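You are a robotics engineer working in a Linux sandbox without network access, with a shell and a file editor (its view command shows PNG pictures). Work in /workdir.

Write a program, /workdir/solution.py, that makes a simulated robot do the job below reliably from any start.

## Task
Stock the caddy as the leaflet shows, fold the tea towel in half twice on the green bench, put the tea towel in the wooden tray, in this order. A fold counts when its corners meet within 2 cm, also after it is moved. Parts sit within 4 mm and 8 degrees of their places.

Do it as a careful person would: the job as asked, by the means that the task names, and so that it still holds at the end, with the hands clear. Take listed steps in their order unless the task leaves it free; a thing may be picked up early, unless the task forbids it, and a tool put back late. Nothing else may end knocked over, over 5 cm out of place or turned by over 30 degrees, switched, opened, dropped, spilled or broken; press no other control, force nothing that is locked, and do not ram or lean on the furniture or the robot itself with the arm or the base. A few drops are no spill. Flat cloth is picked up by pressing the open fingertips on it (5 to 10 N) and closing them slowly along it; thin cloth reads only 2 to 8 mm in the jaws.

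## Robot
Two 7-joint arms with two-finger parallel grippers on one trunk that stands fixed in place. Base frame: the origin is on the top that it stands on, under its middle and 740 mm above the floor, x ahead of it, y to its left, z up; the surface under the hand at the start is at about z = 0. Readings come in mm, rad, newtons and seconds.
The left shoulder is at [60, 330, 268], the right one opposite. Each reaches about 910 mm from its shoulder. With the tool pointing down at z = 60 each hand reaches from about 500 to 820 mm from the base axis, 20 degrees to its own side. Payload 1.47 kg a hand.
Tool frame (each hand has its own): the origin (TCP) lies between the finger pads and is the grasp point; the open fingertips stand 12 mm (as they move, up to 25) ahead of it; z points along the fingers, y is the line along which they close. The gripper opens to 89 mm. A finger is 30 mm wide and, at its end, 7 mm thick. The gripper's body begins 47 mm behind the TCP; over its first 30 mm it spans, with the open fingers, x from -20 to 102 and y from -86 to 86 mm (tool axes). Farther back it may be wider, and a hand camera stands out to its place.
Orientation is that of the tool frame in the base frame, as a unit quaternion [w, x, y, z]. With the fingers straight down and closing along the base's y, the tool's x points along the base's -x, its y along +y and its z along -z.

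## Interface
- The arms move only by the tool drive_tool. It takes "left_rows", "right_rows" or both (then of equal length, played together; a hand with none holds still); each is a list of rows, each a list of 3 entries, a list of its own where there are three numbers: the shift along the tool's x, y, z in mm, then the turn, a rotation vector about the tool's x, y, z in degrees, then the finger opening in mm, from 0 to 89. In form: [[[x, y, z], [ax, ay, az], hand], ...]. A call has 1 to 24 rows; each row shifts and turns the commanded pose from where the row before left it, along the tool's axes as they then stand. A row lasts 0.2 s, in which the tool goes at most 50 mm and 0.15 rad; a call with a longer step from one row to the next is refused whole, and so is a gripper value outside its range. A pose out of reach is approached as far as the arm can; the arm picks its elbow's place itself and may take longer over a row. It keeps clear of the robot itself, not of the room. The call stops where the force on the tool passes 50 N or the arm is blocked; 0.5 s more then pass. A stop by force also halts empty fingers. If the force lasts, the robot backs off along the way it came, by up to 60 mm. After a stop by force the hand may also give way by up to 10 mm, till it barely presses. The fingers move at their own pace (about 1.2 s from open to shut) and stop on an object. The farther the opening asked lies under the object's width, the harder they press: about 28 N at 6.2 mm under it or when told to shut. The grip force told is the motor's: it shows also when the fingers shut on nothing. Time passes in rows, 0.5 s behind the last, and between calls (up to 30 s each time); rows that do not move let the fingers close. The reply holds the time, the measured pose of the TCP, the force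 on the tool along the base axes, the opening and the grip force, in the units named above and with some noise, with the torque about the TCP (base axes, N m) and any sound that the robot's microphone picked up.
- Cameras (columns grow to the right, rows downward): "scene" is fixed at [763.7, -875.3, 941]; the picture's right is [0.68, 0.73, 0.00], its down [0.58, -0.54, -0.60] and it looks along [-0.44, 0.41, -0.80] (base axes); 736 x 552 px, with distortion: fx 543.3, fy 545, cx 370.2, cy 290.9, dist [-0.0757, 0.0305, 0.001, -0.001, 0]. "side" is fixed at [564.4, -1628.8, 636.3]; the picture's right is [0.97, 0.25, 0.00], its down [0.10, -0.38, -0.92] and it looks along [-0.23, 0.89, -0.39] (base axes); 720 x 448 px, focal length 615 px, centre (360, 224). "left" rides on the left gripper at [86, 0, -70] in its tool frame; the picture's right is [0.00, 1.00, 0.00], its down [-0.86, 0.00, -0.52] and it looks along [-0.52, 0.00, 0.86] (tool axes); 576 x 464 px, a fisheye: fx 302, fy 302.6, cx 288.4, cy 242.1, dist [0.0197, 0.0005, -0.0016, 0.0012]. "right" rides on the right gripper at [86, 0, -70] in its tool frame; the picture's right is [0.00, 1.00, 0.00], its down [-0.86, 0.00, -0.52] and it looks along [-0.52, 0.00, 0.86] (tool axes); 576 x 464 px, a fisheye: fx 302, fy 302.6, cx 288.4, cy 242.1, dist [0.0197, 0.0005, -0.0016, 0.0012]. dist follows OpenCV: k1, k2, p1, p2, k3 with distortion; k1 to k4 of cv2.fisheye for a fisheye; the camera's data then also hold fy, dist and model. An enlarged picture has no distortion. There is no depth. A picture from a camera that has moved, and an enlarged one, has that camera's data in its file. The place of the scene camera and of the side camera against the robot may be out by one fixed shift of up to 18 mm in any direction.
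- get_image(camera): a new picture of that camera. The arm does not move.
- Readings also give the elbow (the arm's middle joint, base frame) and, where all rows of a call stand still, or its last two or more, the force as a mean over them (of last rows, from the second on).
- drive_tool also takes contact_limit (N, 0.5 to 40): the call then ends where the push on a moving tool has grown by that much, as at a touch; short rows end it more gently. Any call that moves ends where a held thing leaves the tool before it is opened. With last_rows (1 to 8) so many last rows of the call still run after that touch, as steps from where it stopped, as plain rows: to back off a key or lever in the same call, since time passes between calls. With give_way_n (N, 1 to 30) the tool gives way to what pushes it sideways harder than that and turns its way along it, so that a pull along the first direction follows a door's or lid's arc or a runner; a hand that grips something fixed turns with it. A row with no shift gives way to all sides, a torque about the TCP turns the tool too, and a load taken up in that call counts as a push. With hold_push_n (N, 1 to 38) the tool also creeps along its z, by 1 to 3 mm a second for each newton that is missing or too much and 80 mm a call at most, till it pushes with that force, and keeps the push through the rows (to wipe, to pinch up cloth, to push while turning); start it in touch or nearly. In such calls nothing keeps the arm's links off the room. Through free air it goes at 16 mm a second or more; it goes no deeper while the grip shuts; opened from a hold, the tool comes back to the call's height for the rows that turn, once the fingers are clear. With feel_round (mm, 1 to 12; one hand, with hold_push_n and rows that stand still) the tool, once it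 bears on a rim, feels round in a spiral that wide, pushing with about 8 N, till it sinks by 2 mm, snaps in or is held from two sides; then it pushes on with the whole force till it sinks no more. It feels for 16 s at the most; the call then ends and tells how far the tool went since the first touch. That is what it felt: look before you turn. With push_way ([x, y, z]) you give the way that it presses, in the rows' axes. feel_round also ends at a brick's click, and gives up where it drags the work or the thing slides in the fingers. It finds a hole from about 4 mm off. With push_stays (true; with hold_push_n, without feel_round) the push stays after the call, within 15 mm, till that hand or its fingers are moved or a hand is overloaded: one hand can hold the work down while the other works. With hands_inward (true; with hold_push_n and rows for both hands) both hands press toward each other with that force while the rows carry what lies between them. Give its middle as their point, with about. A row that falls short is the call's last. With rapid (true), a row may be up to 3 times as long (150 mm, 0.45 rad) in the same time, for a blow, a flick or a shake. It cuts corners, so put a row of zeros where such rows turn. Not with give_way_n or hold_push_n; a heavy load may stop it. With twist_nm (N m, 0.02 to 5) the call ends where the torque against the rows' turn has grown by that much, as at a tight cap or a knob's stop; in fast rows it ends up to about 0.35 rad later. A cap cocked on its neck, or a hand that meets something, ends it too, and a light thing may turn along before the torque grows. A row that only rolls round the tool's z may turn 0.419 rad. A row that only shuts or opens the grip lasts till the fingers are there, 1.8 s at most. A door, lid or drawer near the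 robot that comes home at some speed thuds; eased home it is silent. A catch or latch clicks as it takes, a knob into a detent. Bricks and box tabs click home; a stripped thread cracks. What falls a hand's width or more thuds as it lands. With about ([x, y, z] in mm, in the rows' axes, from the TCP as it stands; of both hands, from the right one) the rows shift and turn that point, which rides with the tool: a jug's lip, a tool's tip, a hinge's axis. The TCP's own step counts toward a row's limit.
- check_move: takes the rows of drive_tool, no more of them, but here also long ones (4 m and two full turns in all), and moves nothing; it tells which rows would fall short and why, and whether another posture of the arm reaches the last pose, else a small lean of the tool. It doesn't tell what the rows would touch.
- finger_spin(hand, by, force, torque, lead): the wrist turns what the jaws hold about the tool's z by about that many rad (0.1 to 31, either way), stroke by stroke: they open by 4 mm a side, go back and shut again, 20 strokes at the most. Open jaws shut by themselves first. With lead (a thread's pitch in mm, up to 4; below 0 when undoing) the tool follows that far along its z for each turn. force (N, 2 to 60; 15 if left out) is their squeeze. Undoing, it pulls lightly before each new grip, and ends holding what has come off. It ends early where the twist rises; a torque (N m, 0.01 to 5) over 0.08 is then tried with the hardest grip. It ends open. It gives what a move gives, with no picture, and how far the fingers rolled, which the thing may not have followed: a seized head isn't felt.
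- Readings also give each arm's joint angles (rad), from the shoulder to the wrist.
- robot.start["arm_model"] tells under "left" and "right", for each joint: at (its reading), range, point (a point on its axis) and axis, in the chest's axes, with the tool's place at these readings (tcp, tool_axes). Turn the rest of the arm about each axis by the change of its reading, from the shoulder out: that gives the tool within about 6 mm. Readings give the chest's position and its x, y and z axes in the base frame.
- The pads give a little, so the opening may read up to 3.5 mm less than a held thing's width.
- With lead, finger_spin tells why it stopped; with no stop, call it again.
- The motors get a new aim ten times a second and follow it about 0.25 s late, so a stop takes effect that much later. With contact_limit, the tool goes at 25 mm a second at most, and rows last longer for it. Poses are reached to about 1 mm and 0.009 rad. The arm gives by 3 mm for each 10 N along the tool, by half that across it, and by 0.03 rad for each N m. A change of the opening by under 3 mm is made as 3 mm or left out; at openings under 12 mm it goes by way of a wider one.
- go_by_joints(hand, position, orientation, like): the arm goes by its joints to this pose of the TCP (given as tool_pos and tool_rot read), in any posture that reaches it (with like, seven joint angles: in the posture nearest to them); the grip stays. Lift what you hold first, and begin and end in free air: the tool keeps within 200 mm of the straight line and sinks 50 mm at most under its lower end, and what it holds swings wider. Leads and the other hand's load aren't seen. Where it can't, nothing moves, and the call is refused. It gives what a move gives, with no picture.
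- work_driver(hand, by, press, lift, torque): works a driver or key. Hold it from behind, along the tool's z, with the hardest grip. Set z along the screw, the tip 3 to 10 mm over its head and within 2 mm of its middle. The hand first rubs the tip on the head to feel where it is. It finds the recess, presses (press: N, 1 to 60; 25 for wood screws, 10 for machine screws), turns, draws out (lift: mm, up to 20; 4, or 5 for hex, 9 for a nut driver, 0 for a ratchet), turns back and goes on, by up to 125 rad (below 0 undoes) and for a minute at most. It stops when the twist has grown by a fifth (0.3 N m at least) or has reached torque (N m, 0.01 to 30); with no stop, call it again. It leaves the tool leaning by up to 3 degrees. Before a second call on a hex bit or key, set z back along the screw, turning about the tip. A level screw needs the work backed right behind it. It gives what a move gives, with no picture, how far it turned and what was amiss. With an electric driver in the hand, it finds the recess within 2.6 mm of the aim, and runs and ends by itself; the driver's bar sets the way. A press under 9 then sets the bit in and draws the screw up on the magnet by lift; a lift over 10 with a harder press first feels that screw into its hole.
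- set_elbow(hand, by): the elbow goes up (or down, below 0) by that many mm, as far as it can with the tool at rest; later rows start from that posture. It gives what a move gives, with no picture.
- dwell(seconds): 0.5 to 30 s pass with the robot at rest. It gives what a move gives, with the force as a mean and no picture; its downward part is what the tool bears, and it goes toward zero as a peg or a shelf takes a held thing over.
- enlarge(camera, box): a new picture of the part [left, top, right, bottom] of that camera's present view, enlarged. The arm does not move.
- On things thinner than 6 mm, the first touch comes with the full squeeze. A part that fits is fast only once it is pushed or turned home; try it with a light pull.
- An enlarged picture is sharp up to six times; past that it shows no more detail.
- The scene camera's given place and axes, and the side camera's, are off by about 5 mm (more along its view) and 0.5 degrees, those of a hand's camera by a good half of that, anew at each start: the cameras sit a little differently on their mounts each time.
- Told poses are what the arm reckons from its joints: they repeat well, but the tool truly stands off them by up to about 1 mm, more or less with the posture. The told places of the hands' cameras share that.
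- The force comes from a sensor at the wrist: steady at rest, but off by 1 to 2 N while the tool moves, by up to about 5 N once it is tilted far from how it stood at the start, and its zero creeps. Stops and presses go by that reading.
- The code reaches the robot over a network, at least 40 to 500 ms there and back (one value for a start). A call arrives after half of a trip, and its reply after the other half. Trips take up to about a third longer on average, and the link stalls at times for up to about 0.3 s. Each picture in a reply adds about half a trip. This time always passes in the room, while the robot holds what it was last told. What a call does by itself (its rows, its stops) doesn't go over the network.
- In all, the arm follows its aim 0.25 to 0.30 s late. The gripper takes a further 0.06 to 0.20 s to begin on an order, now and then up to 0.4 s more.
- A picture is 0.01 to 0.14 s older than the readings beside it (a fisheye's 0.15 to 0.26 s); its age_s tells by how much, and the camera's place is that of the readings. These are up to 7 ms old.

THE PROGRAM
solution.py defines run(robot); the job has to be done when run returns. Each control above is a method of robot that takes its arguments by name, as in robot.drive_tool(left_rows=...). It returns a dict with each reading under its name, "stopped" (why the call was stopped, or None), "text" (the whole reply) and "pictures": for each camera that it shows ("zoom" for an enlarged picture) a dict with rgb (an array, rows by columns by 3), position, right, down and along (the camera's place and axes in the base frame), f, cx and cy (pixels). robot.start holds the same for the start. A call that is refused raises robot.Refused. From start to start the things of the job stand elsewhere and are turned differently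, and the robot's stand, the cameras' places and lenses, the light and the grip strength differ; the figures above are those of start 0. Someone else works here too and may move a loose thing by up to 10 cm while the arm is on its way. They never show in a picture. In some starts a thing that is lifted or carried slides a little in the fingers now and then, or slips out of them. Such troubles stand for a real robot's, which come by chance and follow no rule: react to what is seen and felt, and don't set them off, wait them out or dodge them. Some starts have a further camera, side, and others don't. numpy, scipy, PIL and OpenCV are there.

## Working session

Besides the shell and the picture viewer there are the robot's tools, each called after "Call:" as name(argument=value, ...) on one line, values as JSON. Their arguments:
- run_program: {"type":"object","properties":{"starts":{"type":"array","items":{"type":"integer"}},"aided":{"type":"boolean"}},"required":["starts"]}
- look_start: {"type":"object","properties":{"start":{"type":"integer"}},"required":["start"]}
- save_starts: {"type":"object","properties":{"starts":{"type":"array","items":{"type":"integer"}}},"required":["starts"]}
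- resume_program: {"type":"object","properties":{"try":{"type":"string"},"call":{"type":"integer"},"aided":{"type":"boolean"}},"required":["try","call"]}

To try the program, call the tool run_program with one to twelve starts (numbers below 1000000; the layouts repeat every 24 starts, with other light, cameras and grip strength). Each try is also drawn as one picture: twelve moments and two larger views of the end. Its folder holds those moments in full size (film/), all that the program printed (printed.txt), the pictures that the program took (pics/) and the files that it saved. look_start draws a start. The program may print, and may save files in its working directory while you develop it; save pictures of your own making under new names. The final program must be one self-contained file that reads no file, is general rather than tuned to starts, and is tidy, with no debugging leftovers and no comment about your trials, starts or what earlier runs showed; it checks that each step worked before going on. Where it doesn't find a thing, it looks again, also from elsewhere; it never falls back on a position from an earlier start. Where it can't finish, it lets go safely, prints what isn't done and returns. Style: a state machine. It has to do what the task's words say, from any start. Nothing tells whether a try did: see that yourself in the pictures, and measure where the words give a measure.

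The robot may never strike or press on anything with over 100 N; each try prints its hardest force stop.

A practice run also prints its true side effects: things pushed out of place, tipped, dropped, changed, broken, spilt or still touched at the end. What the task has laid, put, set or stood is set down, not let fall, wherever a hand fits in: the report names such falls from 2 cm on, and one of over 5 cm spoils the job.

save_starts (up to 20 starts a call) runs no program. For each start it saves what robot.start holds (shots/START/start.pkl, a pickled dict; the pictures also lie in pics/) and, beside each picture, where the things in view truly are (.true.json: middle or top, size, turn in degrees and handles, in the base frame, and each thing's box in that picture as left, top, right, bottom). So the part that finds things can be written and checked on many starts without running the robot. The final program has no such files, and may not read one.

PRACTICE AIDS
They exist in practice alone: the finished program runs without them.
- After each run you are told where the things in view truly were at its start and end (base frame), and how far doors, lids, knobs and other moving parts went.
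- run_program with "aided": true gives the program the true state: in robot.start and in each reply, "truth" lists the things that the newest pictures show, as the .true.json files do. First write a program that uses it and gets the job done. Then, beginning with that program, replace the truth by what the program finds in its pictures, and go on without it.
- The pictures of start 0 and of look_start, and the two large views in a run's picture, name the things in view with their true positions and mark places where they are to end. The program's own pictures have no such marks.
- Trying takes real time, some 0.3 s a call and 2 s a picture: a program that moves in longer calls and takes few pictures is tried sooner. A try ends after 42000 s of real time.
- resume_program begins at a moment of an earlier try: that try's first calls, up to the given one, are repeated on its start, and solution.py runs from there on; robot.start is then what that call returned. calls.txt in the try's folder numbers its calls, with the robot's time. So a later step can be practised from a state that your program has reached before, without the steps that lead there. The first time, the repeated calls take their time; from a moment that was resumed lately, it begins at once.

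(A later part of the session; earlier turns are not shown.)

View /workdir/tmp/scenes0.png

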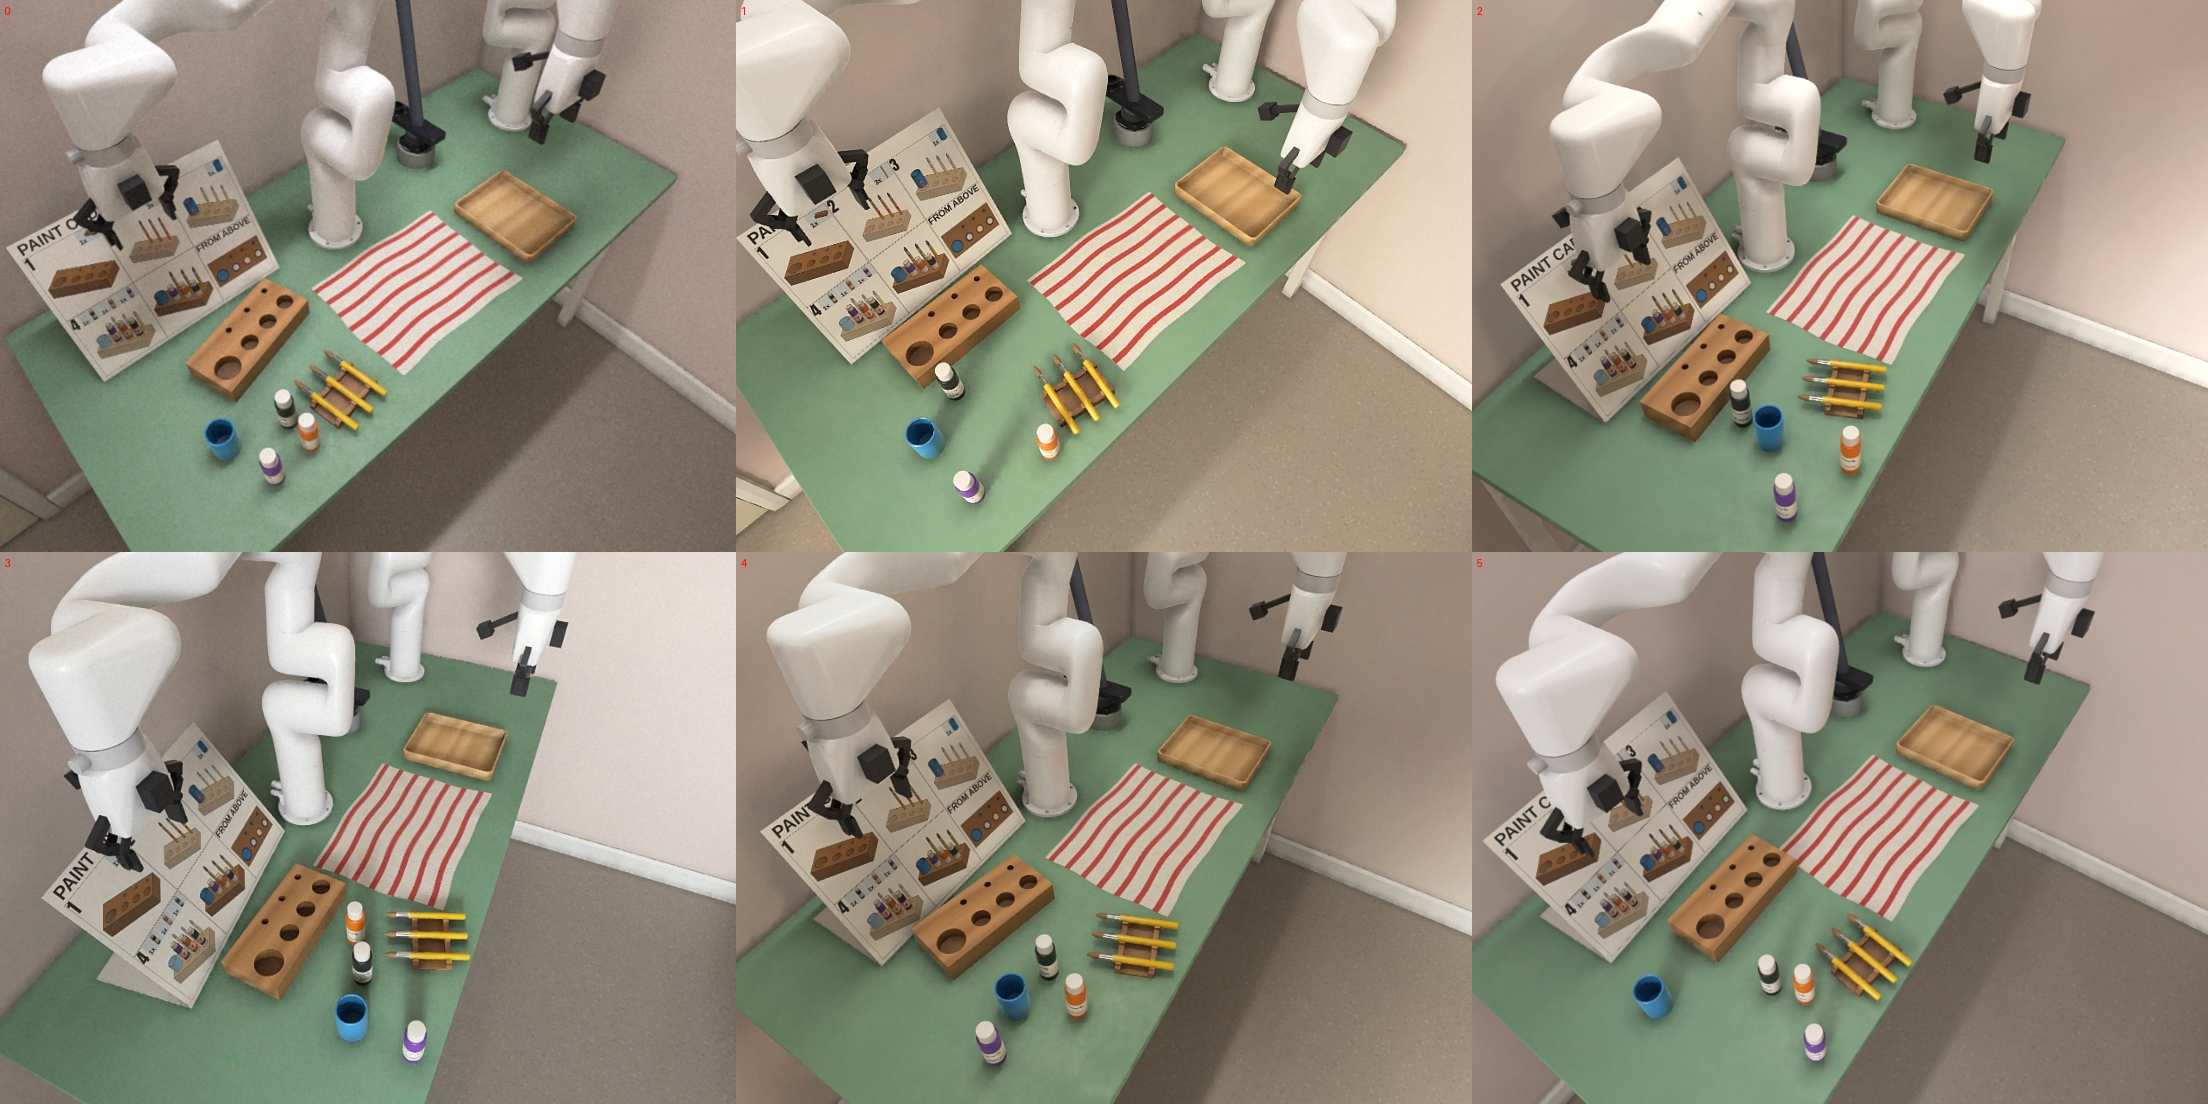

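View /workdir/tmp/scenes6.png

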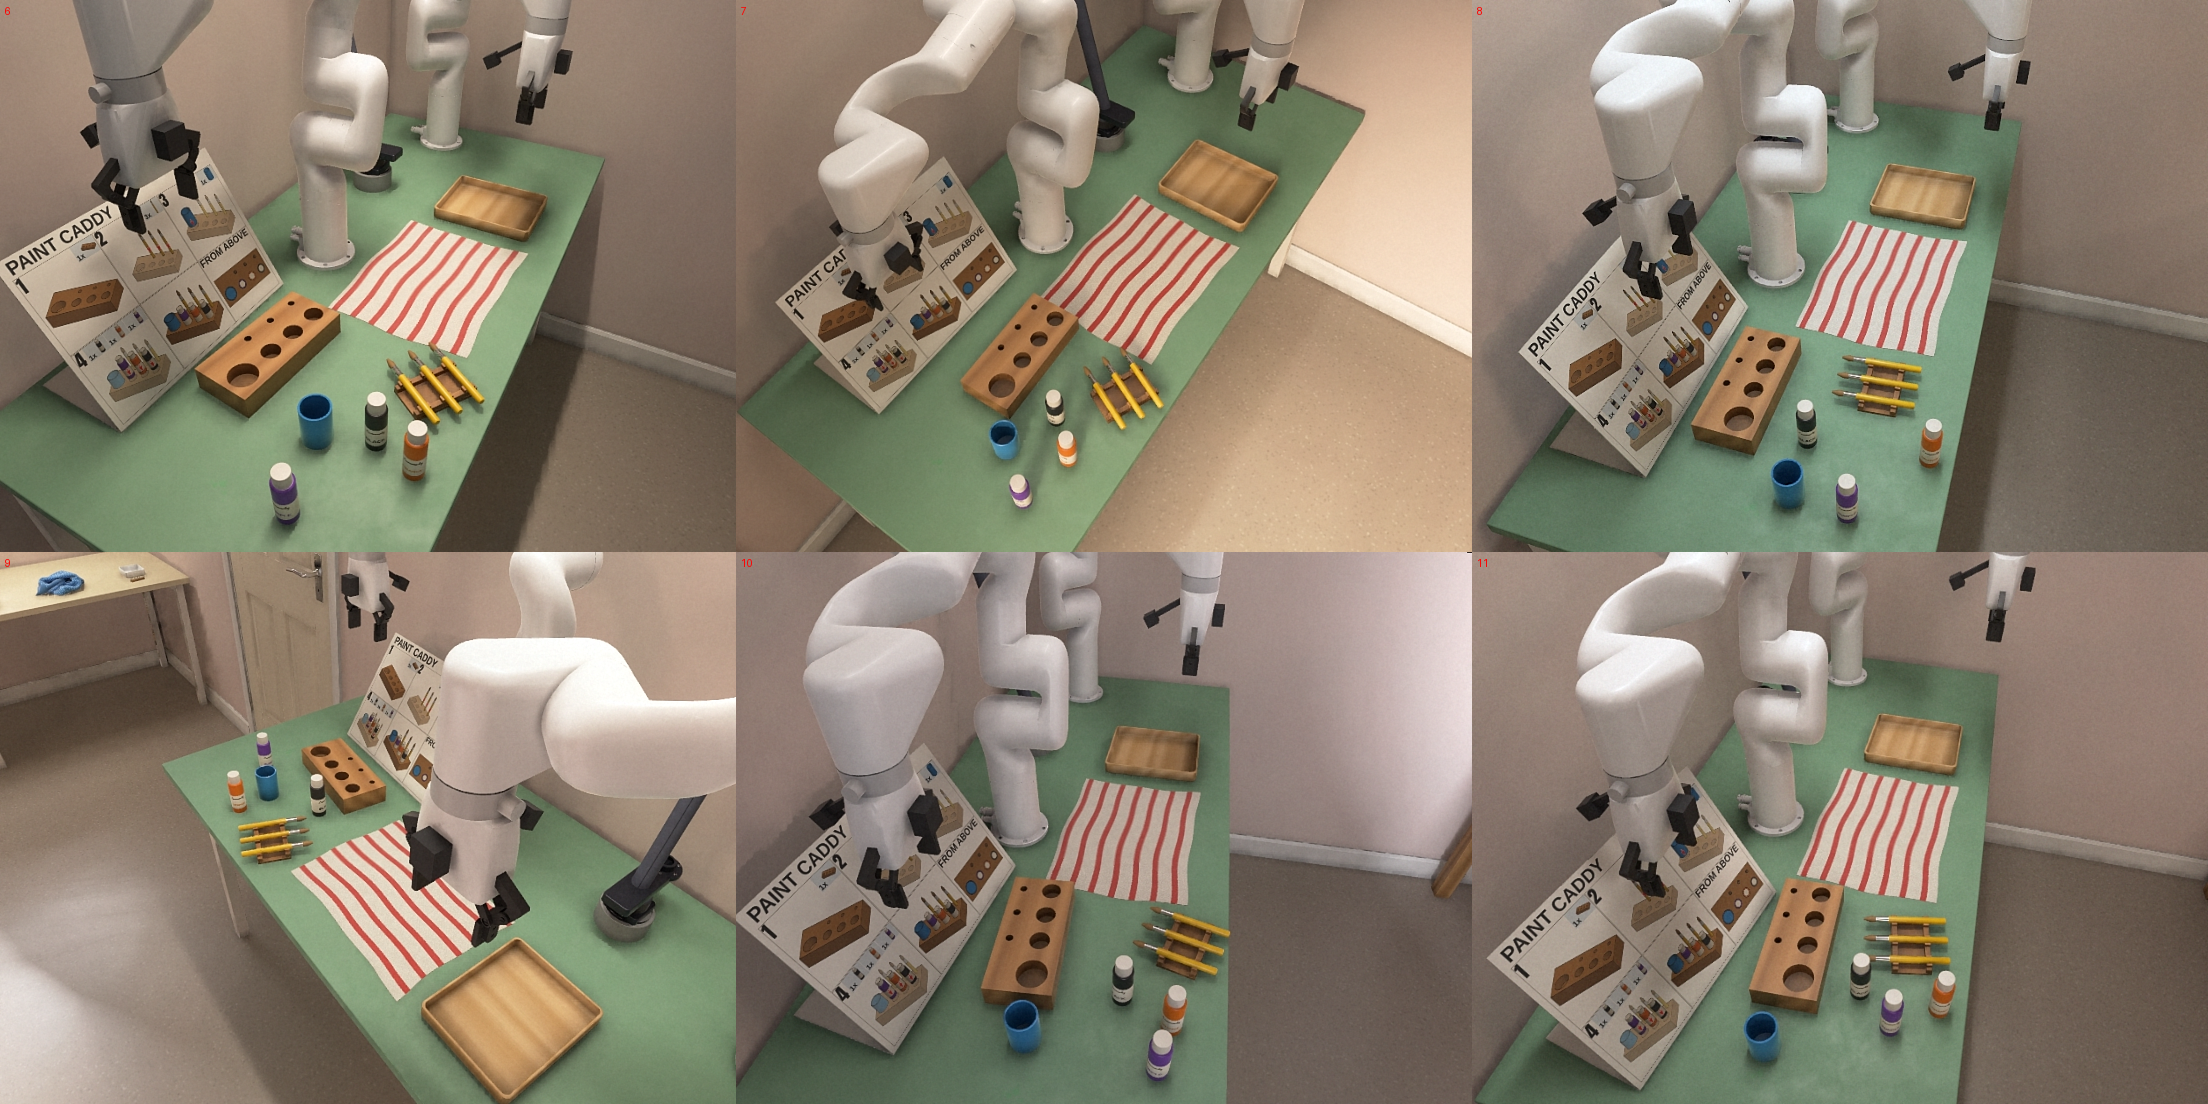

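```bash
cd /workdir; for n in "paint caddy" "rinsing" "purple" "orange" "black paint" "leaflet" "wooden tray" "tea towel" "brush rest"; do echo "$n"; grep "$n" /tmp/all.txt | sed 's/.* \(caddy\|beaker\|bottle\|leaflet\|tray\|towel\|rest\) //; s/\.0//g; s/, /,/g' | tr '\n' ';' | sed 's/\[[0-9]*,[0-9]*,[0-9]*\] \(-\?[0-9]* ;\)/\1/g' | cut -c1-1500; echo; done; grep -v == /tmp/all.txt | sed 's/\[.*//' | sort | uniq -c; grep stubby /tmp/all.txt | awk 'NR%3==2' | sed 's/\.0//g; s/.*brush//; s/\[12, 12, 150\]//' | tr '\n' ';'
```

```text
paint caddy
[183,-655,23] 106 ;[147,-657,23] 92 ;[162,-681,23] 90 ;[192,-643,23] 87 ;[155,-664,23] 78 ;[169,-615,23] 91 ;[143,-642,23] 84 ;[219,-618,23] 92 ;[135,-666,23] 89 ;[178,-684,23] 83 ;[178,-628,23] 94 ;[218,-646,23] 94 ;[203,-634,23] 96 ;[226,-684,23] 94 ;[169,-638,23] 72 ;[171,-685,23] 103 ;[212,-659,23] 92 ;[144,-645,23] 97 ;[149,-662,23] 84 ;[193,-616,23] 87 ;[181,-690,23] 106 ;[189,-669,23] 98 ;[181,-658,23] 87 ;[219,-680,23] 99 ;[183,-655,23] 106 ;[147,-657,23] 92 ;[162,-681,23] 90 ;[192,-643,23] 87 ;

rinsing
[331,-815,35] 63 ;[303,-824,35] 66 ;[330,-733,35] 93 ;[372,-759,35] 86 ;[307,-774,35] 100 ;[196,-850,35] 82 ;[298,-745,35] 74 ;[310,-783,35] 95 ;[273,-841,35] 100 ;[354,-740,35] 63 ;[213,-796,35] 102 ;[217,-836,35] 80 ;[382,-751,35] 69 ;[336,-772,35] 97 ;[205,-842,35] 52 ;[465,-712,35] 69 ;[323,-823,35] 84 ;[394,-699,35] 74 ;[266,-755,35] 94 ;[319,-763,35] 96 ;[368,-773,35] 101 ;[336,-784,35] 104 ;[283,-829,35] 86 ;[342,-783,35] 87 ;[331,-815,35] 63 ;[303,-824,35] 66 ;[330,-733,35] 93 ;[372,-759,35] 86 ;

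purple
[430,-783,50] 177 ;[423,-820,50] -157 ;[425,-835,50] 171 ;[477,-761,50] -157 ;[331,-856,50] -142 ;[465,-760,50] -170 ;[330,-871,50] -179 ;[396,-845,50] 180 ;[371,-847,50] -162 ;[305,-844,50] -164 ;[417,-809,50] 150 ;[400,-755,50] -169 ;[334,-856,50] -148 ;[461,-800,50] 158 ;[400,-802,50] 161 ;[351,-866,50] 149 ;[414,-818,50] -161 ;[450,-817,50] 152 ;[439,-791,50] 161 ;[433,-795,50] -178 ;[396,-847,50] 149 ;[410,-785,50] 165 ;[406,-793,50] -173 ;[406,-835,50] 172 ;[430,-783,50] 177 ;[423,-820,50] -157 ;[425,-835,50] 171 ;[477,-761,50] -157 ;

orange
[425,-700,50] 159 ;[456,-681,50] -160 ;[474,-712,50] -174 ;[310,-605,50] 165 ;[398,-725,50] -159 ;[393,-692,50] 168 ;[451,-732,50] -169 ;[417,-736,50] 161 ;[477,-713,50] -169 ;[434,-734,50] 160 ;[431,-737,50] 170 ;[473,-705,50] -171 ;[454,-737,50] -162 ;[388,-683,50] 170 ;[447,-728,50] -178 ;[395,-726,50] -175 ;[439,-722,50] 141 ;[473,-698,50] -153 ;[408,-718,50] -157 ;[402,-708,50] 168 ;[405,-677,50] -170 ;[403,-689,50] 160 ;[455,-715,50] -161 ;[477,-661,50] 164 ;[425,-700,50] 159 ;[456,-681,50] -160 ;[474,-712,50] -174 ;[310,-605,50] 165 ;

black paint
[365,-703,50] -179 ;[254,-734,50] -140 ;[265,-722,50] -157 ;[353,-672,50] -164 ;[317,-693,50] 168 ;[335,-712,50] 172 ;[381,-713,50] -158 ;[352,-685,50] 157 ;[267,-733,50] -160 ;[291,-612,50] -154 ;[348,-700,50] 149 ;[339,-705,50] -173 ;[311,-682,50] -144 ;[334,-698,50] -171 ;[311,-707,50] 155 ;[326,-681,50] 170 ;[322,-684,50] 158 ;[256,-717,50] -176 ;[262,-633,50] 177 ;[244,-771,50] -176 ;[314,-700,50] 156 ;[336,-680,50] 167 ;[464,-656,50] -177 ;[417,-696,50] 158 ;[365,-703,50] -179 ;[254,-734,50] -140 ;[265,-722,50] -157 ;[353,-672,50] -164 ;

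leaflet
[-30,-709,133] 90 ;[-40,-644,133] 94 ;[-25,-631,133] 86 ;[-11,-643,133] 98 ;[-37,-630,133] 90 ;[-44,-644,133] 95 ;[-59,-673,133] 89 ;[-28,-660,133] 89 ;[-57,-667,133] 88 ;[-30,-638,133] 84 ;[-37,-640,133] 82 ;[2,-726,133] 80 ;[-49,-621,133] 87 ;[28,-632,133] 85 ;[-52,-625,133] 90 ;[-29,-668,133] 89 ;[7,-716,133] 81 ;[-50,-636,133] 89 ;[-36,-620,133] 89 ;[-32,-612,133] 82 ;[-48,-686,133] 87 ;[-21,-648,133] 95 ;[-25,-659,133] 86 ;[-13,-710,133] 83 ;[-30,-709,133] 90 ;[-40,-644,133] 94 ;[-25,-631,133] 86 ;[-11,-643,133] 98 ;

wooden tray
[320,10,15] 90 ;[320,10,15] 90 ;[320,10,15] 90 ;[320,10,15] 90 ;[320,10,15] 90 ;[320,10,15] 90 ;[320,10,15] 90 ;[320,10,15] 90 ;[320,10,15] 90 ;[320,10,15] 90 ;[320,10,15] 90 ;[320,10,15] 90 ;[320,10,15] 90 ;[320,10,15] 90 ;[320,10,15] 90 ;[320,10,15] 90 ;[320,10,15] 90 ;[320,10,15] 90 ;[320,10,15] 90 ;[320,10,15] 90 ;[320,10,15] 90 ;[320,10,15] 90 ;[320,10,15] 90 ;[320,10,15] 90 ;[320,10,15] 90 ;[320,10,15] 90 ;[320,10,15] 90 ;[320,10,15] 90 ;

tea towel
[300,-306,1] None None [[449,-121,1],[166,-119,1],[157,-482,1],[440,-485,1]];[300,-306,1] None None [[449,-121,1],[166,-119,1],[157,-482,1],[441,-484,1]];[300,-306,1] None None [[449,-121,1],[166,-119,1],[157,-482,1],[440,-485,1]];[300,-306,1] None None [[449,-121,1],[166,-119,1],[157,-482,1],[440,-485,1]];[300,-306,1] None None [[449,-121,1],[166,-119,1],[157,-482,1],[441,-484,1]];[300,-306,1] None None [[449,-121,1],[166,-119,1],[157,-482,1],[440,-485,1]];[300,-306,1] None None [[449,-121,1],[166,-119,1],[157,-482,1],[440,-485,1]];[300,-306,1] None None [[449,-121,1],[166,-119,1],[157,-482,1],[441,-484,1]];[300,-306,1] None None [[449,-121,1],[166,-119,1],[157,-482,1],[440,-485,1]];[300,-306,1] None None [[449,-121,1],[166,-119,1],[157,-482,1],[440,-485,1]];[300,-306,1] None None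 [[449,-121,1],[166,-119,1],[157,-482,1],[440,-485,1]];[300,-306,1] None None [[449,-121,1],[166,-119,1],[157,-482,1],[440,-485,1]];[300,-306,1] None None [[449,-121,1],[166,-119,1],[157,-482,1],[440,-485,1]];[300,-306,1] None None [[449,-121,1],[166,-119,1],[157,-482,1],[441,-484,1]];[300,-306,1] None None [[449,-121,1],[166,-119,1],[157,-482,1],[441,-484,1]];[300,-306,1] None None [[449,-121,1],[166,-119,1],[157,-482,1],[440,-485,1]];[300,-306,1] None None [[449,-121,1],[166,-119,1],[157,-482,1],[440,-485,1]];[300,-306,1] None None [[449,-121,1],[166,-119,1],[157,-482,1],[441,-484,1]];[300,-306,1] None None [[449,-121,1],[166,-119,1],[157,-482,1],[440,-485,1]];[300,-306,1] None None [[449,-121,1],

brush rest
[397,-577,12] 110 ;[396,-583,12] 101 ;[392,-588,12] 77 ;[382,-591,12] 67 ;[395,-596,12] 99 ;

     28     black paint bottle 
      5     brush rest 
     28     green bench 
     28     leaflet 
     28     orange paint bottle 
     28     paint caddy 
     28     purple paint bottle 
     28     rinsing beaker 
     84     stubby brush 
     28     tea towel 
     28     towel tray 
     28     wooden tray 
 [385, -597, 22]  99 ; [406, -576, 22]  79 ; [388, -580, 22]  110 ; [429, -562, 22]  111 ; [416, -572, 22]  112 ; [436, -580, 22]  82 ; [414, -576, 22]  57 ; [424, -566, 22]  65 ; [354, -589, 22]  94 ; [422, -579, 22]  68 ; [434, -579, 22]  76 ; [398, -596, 22]  102 ; [428, -589, 22]  123 ; [418, -562, 22]  95 ; [398, -579, 22]  68 ; [387, -585, 22]  97 ; [386, -585, 22]  101 ; [341, -587, 22]  91 ; [382, -586, 22]  77 ; [373, -587, 22]  67 ; [432, -573, 22]  85 ; [399, -576, 22]  97 ; [345, -563, 22]  103 ; [454, -549, 22]  88 ; [385, -597, 22]  99 ; [406, -576, 22]  79 ; [388, -580, 22]  110 ; [429, -562, 22]  111 ;
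```

```bash
cd /workdir; cat > dev/base.py <<'EOF'
import numpy as np, cv2, pickle
from scipy.spatial.transform import Rotation as Rot

def quat_to_mat(q):
    return Rot.from_quat([q[1], q[2], q[3], q[0]]).as_matrix()
def mat_to_quat(R):
    x, y, z, w = Rot.from_matrix(R).as_quat()
    return [float(w), float(x), float(y), float(z)]
def down(yaw=0.0):
    return Rot.from_euler('z', yaw, degrees=True).as_matrix() @ np.diag([-1., 1., -1.])
class B:
    def __init__(s, robot):
        s.r = robot; s.last = robot.start
        s.gap = {h: min(89., robot.start[h+'_finger_gap']) for h in ('left','right')}
    def pose(s, h):
        return np.array(s.last[h+'_tool_pos']), quat_to_mat(s.last[h+'_tool_rot'])
    def rows(s, h, p1, R1, gap=None, step=40., ang=0.13):
        p0, R0 = s.pose(h)
        if gap is not None: s.gap[h] = gap
        p1 = np.array(p1, float)
        rv = Rot.from_matrix(R0.T @ R1).as_rotvec()
        n = int(max(1, np.ceil(np.linalg.norm(p1-p0)/step), np.ceil(np.linalg.norm(rv)/ang)))
        out = []
        for i in range(n):
            Ri = R0 @ Rot.from_rotvec(rv*i/n).as_matrix()
            out.append([(Ri.T @ (p1-p0)/n).tolist(), np.degrees(rv/n).tolist(), s.gap[h]])
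        return out
    def move(s, h, p1, R1, gap=None, **kw):
        rows = s.rows(h, p1, R1, gap, kw.pop('step', 40.))
        for i in range(0, len(rows), 24):
            s.last = s.r.drive_tool(**{h+'_rows': rows[i:i+24]}, **kw)
        print(h, np.round(p1), '->', s.last[h+'_tool_pos'], s.last['stopped'], s.last[h+'_joint angles'], list(s.last['pictures']))
        return s.last
EOF
cat dev/base.py > solution.py; cat >> solution.py <<'EOF'
def run(robot):
    b = B(robot)
    r = b.move('right', [330,-680,330], down(0))
    print(r['text'])
    r = robot.get_image(camera='right'); print(r['text'])
    robot.get_image(camera='scene')
    robot.enlarge(camera='scene', box=[0,130,300,390])
    robot.enlarge(camera='scene', box=[180,270,400,500])
    b.move('right', [280,-700,330], down(0))
    R = down(0) @ Rot.from_euler('y', 31, degrees=True).as_matrix()
    b.move('right', [300,-700,300], R)
    robot.get_image(camera='right')
    b.move('right', [300,-700,300], down(0))
    b.move('right', [300,-700,300], down(-179))
    robot.get_image(camera='right')
    b.move('right', [200,-700,250], down(-179) @ Rot.from_euler('y', -25, degrees=True).as_matrix())
    robot.get_image(camera='right')
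    r=robot.enlarge(camera='right', box=[100,50,476,350]); print(r['text'])
    print(robot.check_move(right_rows=[[[0,0,-50],[0,0,0],89]])['text'])
EOF
```

```text
(no output)
```

Call:
run_program(starts=[0])

```text
start 0: the program ran to its end; ended at 14 s after 16 calls; force stops 0; side effects: none; picture: runs/003_start0/film.png
truly, at the start (base frame, mm): paint caddy middle [183.0, -655.0, 23.0], turned 106.0 degrees; rinsing beaker middle [331.0, -815.0, 35.0], turned 63.0 degrees; purple paint bottle middle [430.0, -783.0, 50.0], turned 177.0 degrees; orange paint bottle middle [425.0, -700.0, 50.0], turned 159.0 degrees; black paint bottle middle [365.0, -703.0, 50.0], turned -179.0 degrees; stubby brush middle [392.0, -639.0, 22.0], turned 99.0 degrees; stubby brush middle [385.0, -597.0, 22.0], turned 99.0 degrees; stubby brush middle [378.0, -556.0, 22.0], turned 99.0 degrees; tea towel middle [300.0, -306.0, 1.0], its own corners [[449.0, -121.0, 1.0], [166.0, -119.0, 1.0], [157.0, -482.0, 1.0], [440.0, -485.0, 1.0]], 100% lying open; green bench top [170.0, -280.0, 0.0], turned 90.0 degrees; towel tray top [320.0, 10.0, 5.0], turned 90.0 degrees; leaflet middle [-30.0, -709.0, 133.0], turned 90.0 degrees; wooden tray middle [320.0, 10.0, 15.0], turned 90.0 degrees
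truly, at the end (base frame, mm): paint caddy middle [183.0, -655.0, 23.0], turned 106.0 degrees; rinsing beaker middle [331.0, -815.0, 35.0], turned 63.0 degrees; purple paint bottle middle [430.0, -783.0, 50.0], turned 177.0 degrees; orange paint bottle middle [425.0, -700.0, 50.0], turned 159.0 degrees; black paint bottle middle [365.0, -703.0, 50.0], turned -179.0 degrees; stubby brush middle [392.0, -639.0, 22.0], turned 99.0 degrees; stubby brush middle [385.0, -597.0, 22.0], turned 99.0 degrees; stubby brush middle [378.0, -556.0, 22.0], turned 99.0 degrees; tea towel middle [300.0, -306.0, 1.0], its own corners [[449.0, -121.0, 1.0], [166.0, -119.0, 1.0], [157.0, -482.0, 1.0], [440.0, -485.0, 1.0]], 100% lying open; green bench top [170.0, -280.0, 0.0], turned 90.0 degrees; towel tray top [320.0, 10.0, 5.0], turned 90.0 degrees; brush rest middle [395.0, -596.0, 12.0], turned 99.0 degrees; wooden tray middle [320.0, 10.0, 15.0], turned 90.0 degrees; leaflet middle [-30.0, -709.0, 133.0], turned 90.0 degrees
right [ 330 -680  330] -> [330.2, -679.8, 330.4] None [-1.258, -0.133, 0.321, 1.885, 0.04, 1.384, 2.192] []
clock: 2.0
left_tool_pos: [384.7, -72.1, 345.2]
left_tool_rot: [0.0, 0.0, 1.0, 0.0]
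left_wrist_force: [0.0, 0.1, -0.1]
left_ft_torque: [-0.01, 0.0, 0.0]
left_finger_gap: 88.9
left_finger_force: 0.0
left_joint angles: [0.843, 0.138, 0.052, 1.539, -0.007, 1.464, -2.244]
left_elbow: [118.9, 258.8, 550.9]
right_tool_pos: [330.2, -679.8, 330.4]
right_tool_rot: [-0.001, -0.001, 1.0, 0.0]
right_wrist_force: [0.2, 0.0, 0.0]
right_ft_torque: [-0.01, 0.02, -0.01]
right_finger_gap: 88.9
right_finger_force: 0.2
right_joint angles: [-1.258, -0.133, 0.321, 1.885, 0.04, 1.384, 2.192]
right_elbow: [78.9, -335.0, 564.9]
right joints allow a turn about the tool's z of: [0.873, -5.236]
chest position: [0.0, -0.0, 268.3]
chest axes: [[1.0, 0.0001, 0.0], [-0.0001, 1.0, 0.0], [0.0, 0.0, 1.0]]
taken
right [ 280 -700  330] -> [279.5, -700.0, 329.9] None [-1.299, -0.173, 0.237, 1.929, 0.044, 1.381, 2.073] []
right [ 300 -700  300] -> [300.1, -700.0, 300.4] None [-1.134, 0.173, 0.393, 1.653, -0.426, 1.733, 2.426] []
right [ 300 -700  300] -> [299.5, -700.1, 299.1] None [-1.264, -0.133, 0.251, 1.976, 0.031, 1.295, 2.121] []
right [ 300 -700  300] -> [297.0, -698.5, 298.8] None [-3.056, -1.445, 0.915, 1.859, 1.215, 2.15, 3.06] []
right [ 200 -700  250] -> [296.0, -697.8, 298.8] None [-3.054, -1.449, 0.911, 1.864, 1.211, 2.149, 3.063] []
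1.14 times; it has an f, cx and cy of its own
right hand would fall short: row 1 (row 1: joint 1, 7 at its end (1 is at the shoulder); short by 31.0 mm and 0.0 rad; another posture of the arm reaches the last pose)
```

```bash
cd /workdir; ls -R runs/003_start0 | head -70; cat runs/003_start0/calls.txt | cut -c1-200
```

```text
runs/003_start0:
calls.txt
film
film.png
pics
printed.txt
solution.py

runs/003_start0/film:
00_0s.png
01_0s.png
02_3s.png
03_3s.png
04_3s.png
05_8s.png
06_8s.png
07_13s.png
08_13s.png
09_13s.png
10_14s.png
11_14s.png

runs/003_start0/pics:
000_left.json
000_left.png
000_right.json
000_right.png
000_scene.json
000_scene.png
000_side.json
000_side.png
002_right.json
002_right.png
003_scene.json
003_scene.png
004_zoom.json
004_zoom.png
005_zoom.json
005_zoom.png
008_right.json
008_right.png
013_right.json
013_right.png
016_right.json
016_right.png
017_zoom.json
017_zoom.png
1 2.0 s drive_tool
2 2.2 s get_image
3 2.5 s get_image
4 2.8 s enlarge
5 3.0 s enlarge
6 4.1 s drive_tool
7 5.8 s drive_tool
8 6.0 s get_image
9 7.7 s drive_tool
10 11.7 s drive_tool
11 12.6 s drive_tool
12 12.8 s get_image
13 13.7 s drive_tool
14 13.9 s get_image
15 14.1 s enlarge
16 14.3 s check_move
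```

View /workdir/runs/003_start0/film.png

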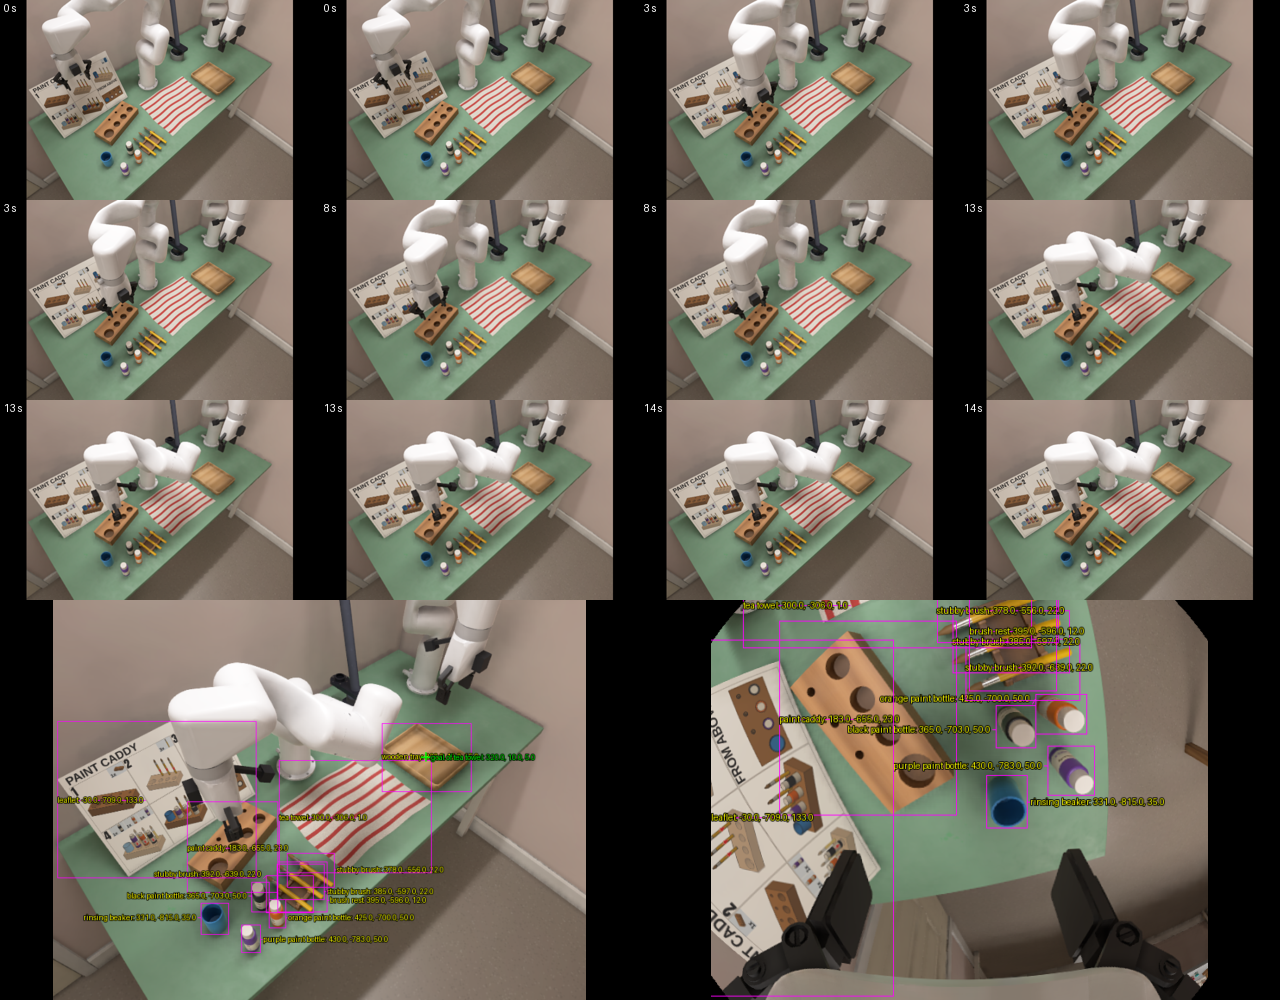

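View /workdir/runs/003_start0/pics/004_zoom.png

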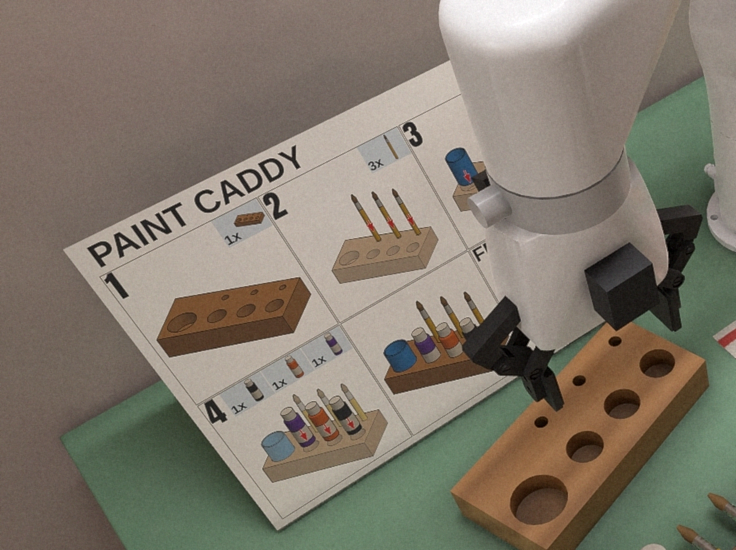

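View /workdir/runs/003_start0/pics/005_zoom.png

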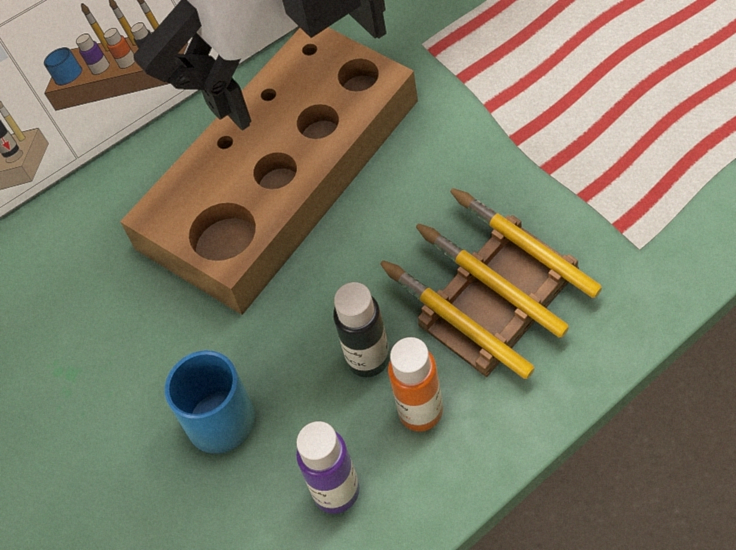

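View /workdir/runs/003_start0/pics/002_right.png

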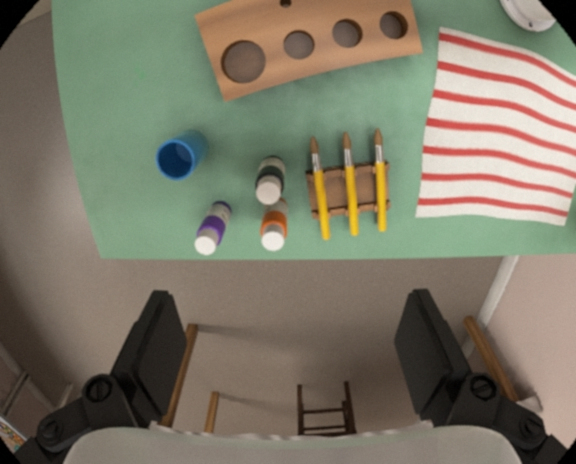

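View /workdir/runs/003_start0/pics/008_right.png

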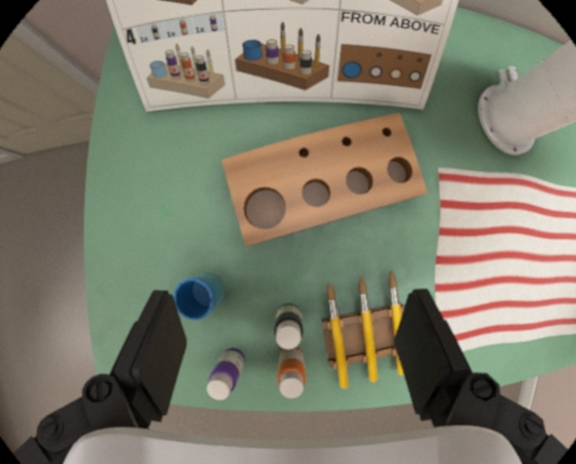

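```bash
cd /workdir; cat >> dev/base.py <<'EOF'

def project(pic, P):
    P = np.atleast_2d(np.array(P, float)) - np.array(pic['position'])
    c = P @ np.array([pic['right'], pic['down'], pic['along']]).T
    fy = pic.get('fy', pic['f']); m = pic.get('model')
    if m == 'fisheye':
        r = np.hypot(c[:, 0], c[:, 1]); t = np.arctan2(r, c[:, 2]); k = pic['dist']
        s = t*(1+k[0]*t**2+k[1]*t**4+k[2]*t**6+k[3]*t**8)/np.maximum(r, 1e-9)
        x, y = c[:, 0]*s, c[:, 1]*s
    else:
        x, y = c[:, 0]/c[:, 2], c[:, 1]/c[:, 2]
        if m == 'radial':
            k1, k2, p1, p2, k3 = pic['dist']; r2 = x*x+y*y; g = 1+k1*r2+k2*r2**2+k3*r2**3
            x, y = x*g+2*p1*x*y+p2*(r2+2*x*x), y*g+p1*(r2+2*y*y)+2*p2*x*y
    return np.c_[pic['f']*x+pic['cx'], fy*y+pic['cy']]

def zoom(robot, cam, pic, P, half):
    u, v = project(pic, P)[0]
    h, w = pic['rgb'].shape[:2]
    hv = half*h/w
    u = np.clip(u, half, w-half); v = np.clip(v, hv, h-hv)
    r = robot.enlarge(camera=cam, box=[int(u-half), int(v-hv), int(u+half), int(v+hv)])
    print('zoom', cam, [int(u-half), int(v-hv), int(u+half), int(v+hv)], r['text'], {k: v for k, v in r['pictures']['zoom'].items() if k != 'rgb'})
    return r['pictures']['zoom']
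def pitch(a): return Rot.from_euler('y', a, degrees=True).as_matrix()
EOF
cat dev/base.py > solution.py; cat >> solution.py <<'EOF'
def run(robot):
    b = B(robot)
    b.move('right', [280,-700,300], down(0))
    b.move('right', [280,-700,300], down(90))
    b.move('right', [200,-700,300], down(180))
    p = robot.get_image(camera='right')['pictures']['right']
    zoom(robot,'right',p,[0,-709,100],170)
    zoom(robot,'right',p,[30,-850,60],60)
    zoom(robot,'right',p,[30,-709,60],60)
    zoom(robot,'right',p,[30,-570,60],60)
    zoom(robot,'right',p,[-50,-709,160],60)
    zoom(robot,'right',p,[-50,-570,160],60)
    b.move('right', [230,-655,230], down(180)@pitch(31))
    p = robot.get_image(camera='right')['pictures']['right']
    zoom(robot,'right',p,[183,-655,45],170)
    b.move('right', [340,-620,200], down(180)@pitch(31))
    p = robot.get_image(camera='right')['pictures']['right']
    zoom(robot,'right',p,[385,-597,22],130)
    b.move('right', [330,-400,200], down(180))
    s = robot.get_image(camera='side')['pictures']['side']
    zoom(robot,'side',s,[400,-760,50],90)
    zoom(robot,'side',s,[330,-400,330],150)
    b.move('right', [330,-400,200], down(100))
    zoom(robot,'side',s,[330,-400,330],150)
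    zoom(robot,'side',s,[330,-400,250],70)
    b.move('right', [330,-400,200], down(100), gap=30)
    robot.dwell(seconds=1)
    zoom(robot,'side',s,[330,-400,250],70)
    p = robot.get_image(camera='right')['pictures']['right']
    b.move('right', [330,-400,200], down(100), gap=0)
    robot.dwell(seconds=1)
    zoom(robot,'side',s,[330,-400,250],70)
    p = robot.get_image(camera='right')['pictures']['right']
    b.move('right', [330,-400,200], down(191), gap=12)
    zoom(robot,'side',s,[330,-400,250],70)
EOF
```

```text
(no output)
```

Call:
run_program(starts=[0])

```text
start 0: the program ran to its end; ended at 32 s after 33 calls; force stops 0; side effects: none; picture: runs/004_start0/film.png
truly, at the start (base frame, mm): paint caddy middle [183.0, -655.0, 23.0], turned 106.0 degrees; rinsing beaker middle [331.0, -815.0, 35.0], turned 63.0 degrees; purple paint bottle middle [430.0, -783.0, 50.0], turned 177.0 degrees; orange paint bottle middle [425.0, -700.0, 50.0], turned 159.0 degrees; black paint bottle middle [365.0, -703.0, 50.0], turned -179.0 degrees; stubby brush middle [392.0, -639.0, 22.0], turned 99.0 degrees; stubby brush middle [385.0, -597.0, 22.0], turned 99.0 degrees; stubby brush middle [378.0, -556.0, 22.0], turned 99.0 degrees; tea towel middle [300.0, -306.0, 1.0], its own corners [[449.0, -121.0, 1.0], [166.0, -119.0, 1.0], [157.0, -482.0, 1.0], [440.0, -485.0, 1.0]], 100% lying open; green bench top [170.0, -280.0, 0.0], turned 90.0 degrees; towel tray top [320.0, 10.0, 5.0], turned 90.0 degrees; leaflet middle [-30.0, -709.0, 133.0], turned 90.0 degrees; wooden tray middle [320.0, 10.0, 15.0], turned 90.0 degrees
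truly, at the end (base frame, mm): paint caddy middle [183.0, -655.0, 23.0], turned 106.0 degrees; rinsing beaker middle [331.0, -815.0, 35.0], turned 63.0 degrees; purple paint bottle middle [430.0, -783.0, 50.0], turned 177.0 degrees; orange paint bottle middle [425.0, -700.0, 50.0], turned 159.0 degrees; black paint bottle middle [365.0, -703.0, 50.0], turned -179.0 degrees; stubby brush middle [392.0, -639.0, 22.0], turned 99.0 degrees; stubby brush middle [385.0, -597.0, 22.0], turned 99.0 degrees; stubby brush middle [378.0, -556.0, 22.0], turned 99.0 degrees; tea towel middle [300.0, -306.0, 1.0], its own corners [[449.0, -121.0, 1.0], [166.0, -119.0, 1.0], [157.0, -482.0, 1.0], [440.0, -485.0, 1.0]], 100% lying open; green bench top [170.0, -280.0, 0.0], turned 90.0 degrees; towel tray top [320.0, 10.0, 5.0], turned 90.0 degrees; brush rest middle [395.0, -596.0, 12.0], turned 99.0 degrees; wooden tray middle [320.0, 10.0, 15.0], turned 90.0 degrees
636.3]), 'right': array([0.9677, 0.252 , 0.    ]), 'down': array([ 0.0991, -0.3805, -0.9195]), 'along': array([-0.2317,  0.8898, -0.3931]), 'f': 2461.7, 'cx': 220.0, 'cy': -228.0, 'age_s': 0.088}
zoom side [250, 29, 550, 215] 2.40 times; it has an f, cx and cy of its own {'position': array([  564.4, -1628.8,   636.3]), 'right': array([0.9677, 0.252 , 0.    ]), 'down': array([ 0.0991, -0.3805, -0.9195]), 'along': array([-0.2317,  0.8898, -0.3931]), 'f': 1477.0, 'cx': 264.0, 'cy': 468.8, 'age_s': 0.107}
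right [ 330 -400  200] -> [329.5, -399.8, 200.0] None [-1.14, -0.913, 0.749, 2.656, 0.592, 1.302, 0.599] []
zoom side [250, 29, 550, 215] 2.40 times; it has an f, cx and cy of its own {'position': array([  564.4, -1628.8,   636.3]), 'right': array([0.9677, 0.252 , 0.    ]), 'down': array([ 0.0991, -0.3805, -0.9195]), 'along': array([-0.2317,  0.8898, -0.3931]), 'f': 1477.0, 'cx': 264.0, 'cy': 468.8, 'age_s': 0.1}
zoom side [329, 116, 469, 203] 5.14 times; it has an f, cx and cy of its own {'position': array([  564.4, -1628.8,   636.3]), 'right': array([0.9677, 0.252 , 0.    ]), 'down': array([ 0.0991, -0.3805, -0.9195]), 'along': array([-0.2317,  0.8898, -0.3931]), 'f': 3165.1, 'cx': 159.4, 'cy': 555.7, 'age_s': 0.099}
right [ 330 -400  200] -> [330.2, -399.7, 200.3] None [-1.134, -0.913, 0.747, 2.656, 0.592, 1.297, 0.592] []
zoom side [329, 116, 469, 203] 5.14 times; it has an f, cx and cy of its own {'position': array([  564.4, -1628.8,   636.3]), 'right': array([0.9677, 0.252 , 0.    ]), 'down': array([ 0.0991, -0.3805, -0.9195]), 'along': array([-0.2317,  0.8898, -0.3931]), 'f': 3165.1, 'cx': 159.4, 'cy': 555.7, 'age_s': 0.114}
right [ 330 -400  200] -> [330.0, -399.9, 200.3] None [-1.134, -0.913, 0.744, 2.658, 0.593, 1.297, 0.593] []
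zoom side [329, 116, 469, 203] 5.14 times; it has an f, cx and cy of its own {'position': array([  564.4, -1628.8,   636.3]), 'right': array([0.9677, 0.252 , 0.    ]), 'down': array([ 0.0991, -0.3805, -0.9195]), 'along': array([-0.2317,  0.8898, -0.3931]), 'f': 3165.1, 'cx': 159.4, 'cy': 555.7, 'age_s': 0.085}
right [ 330 -400  200] -> [329.8, -400.4, 200.0] None [-0.777, -0.731, 0.461, 2.681, 0.333, 1.162, -0.749] []
zoom side [329, 116, 469, 203] 5.14 times; it has an f, cx and cy of its own {'position': array([  564.4, -1628.8,   636.3]), 'right': array([0.9677, 0.252 , 0.    ]), 'down': array([ 0.0991, -0.3805, -0.9195]), 'along': array([-0.2317,  0.8898, -0.3931]), 'f': 3165.1, 'cx': 159.4, 'cy': 555.7, 'age_s': 0.102}
```

```bash
cd /workdir; ls runs/*/pics/*.png | tail -24
```

```text
runs/004_start0/pics/000_right.png
runs/004_start0/pics/000_scene.png
runs/004_start0/pics/000_side.png
runs/004_start0/pics/005_right.png
runs/004_start0/pics/006_zoom.png
runs/004_start0/pics/007_zoom.png
runs/004_start0/pics/008_zoom.png
runs/004_start0/pics/009_zoom.png
runs/004_start0/pics/010_zoom.png
runs/004_start0/pics/011_zoom.png
runs/004_start0/pics/014_right.png
runs/004_start0/pics/015_zoom.png
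runs/004_start0/pics/017_right.png
runs/004_start0/pics/018_zoom.png
runs/004_start0/pics/021_side.png
runs/004_start0/pics/022_zoom.png
runs/004_start0/pics/023_zoom.png
runs/004_start0/pics/025_zoom.png
runs/004_start0/pics/026_zoom.png
runs/004_start0/pics/030_zoom.png
runs/004_start0/pics/031_right.png
runs/004_start0/pics/035_zoom.png
runs/004_start0/pics/036_right.png
runs/004_start0/pics/038_zoom.png
```

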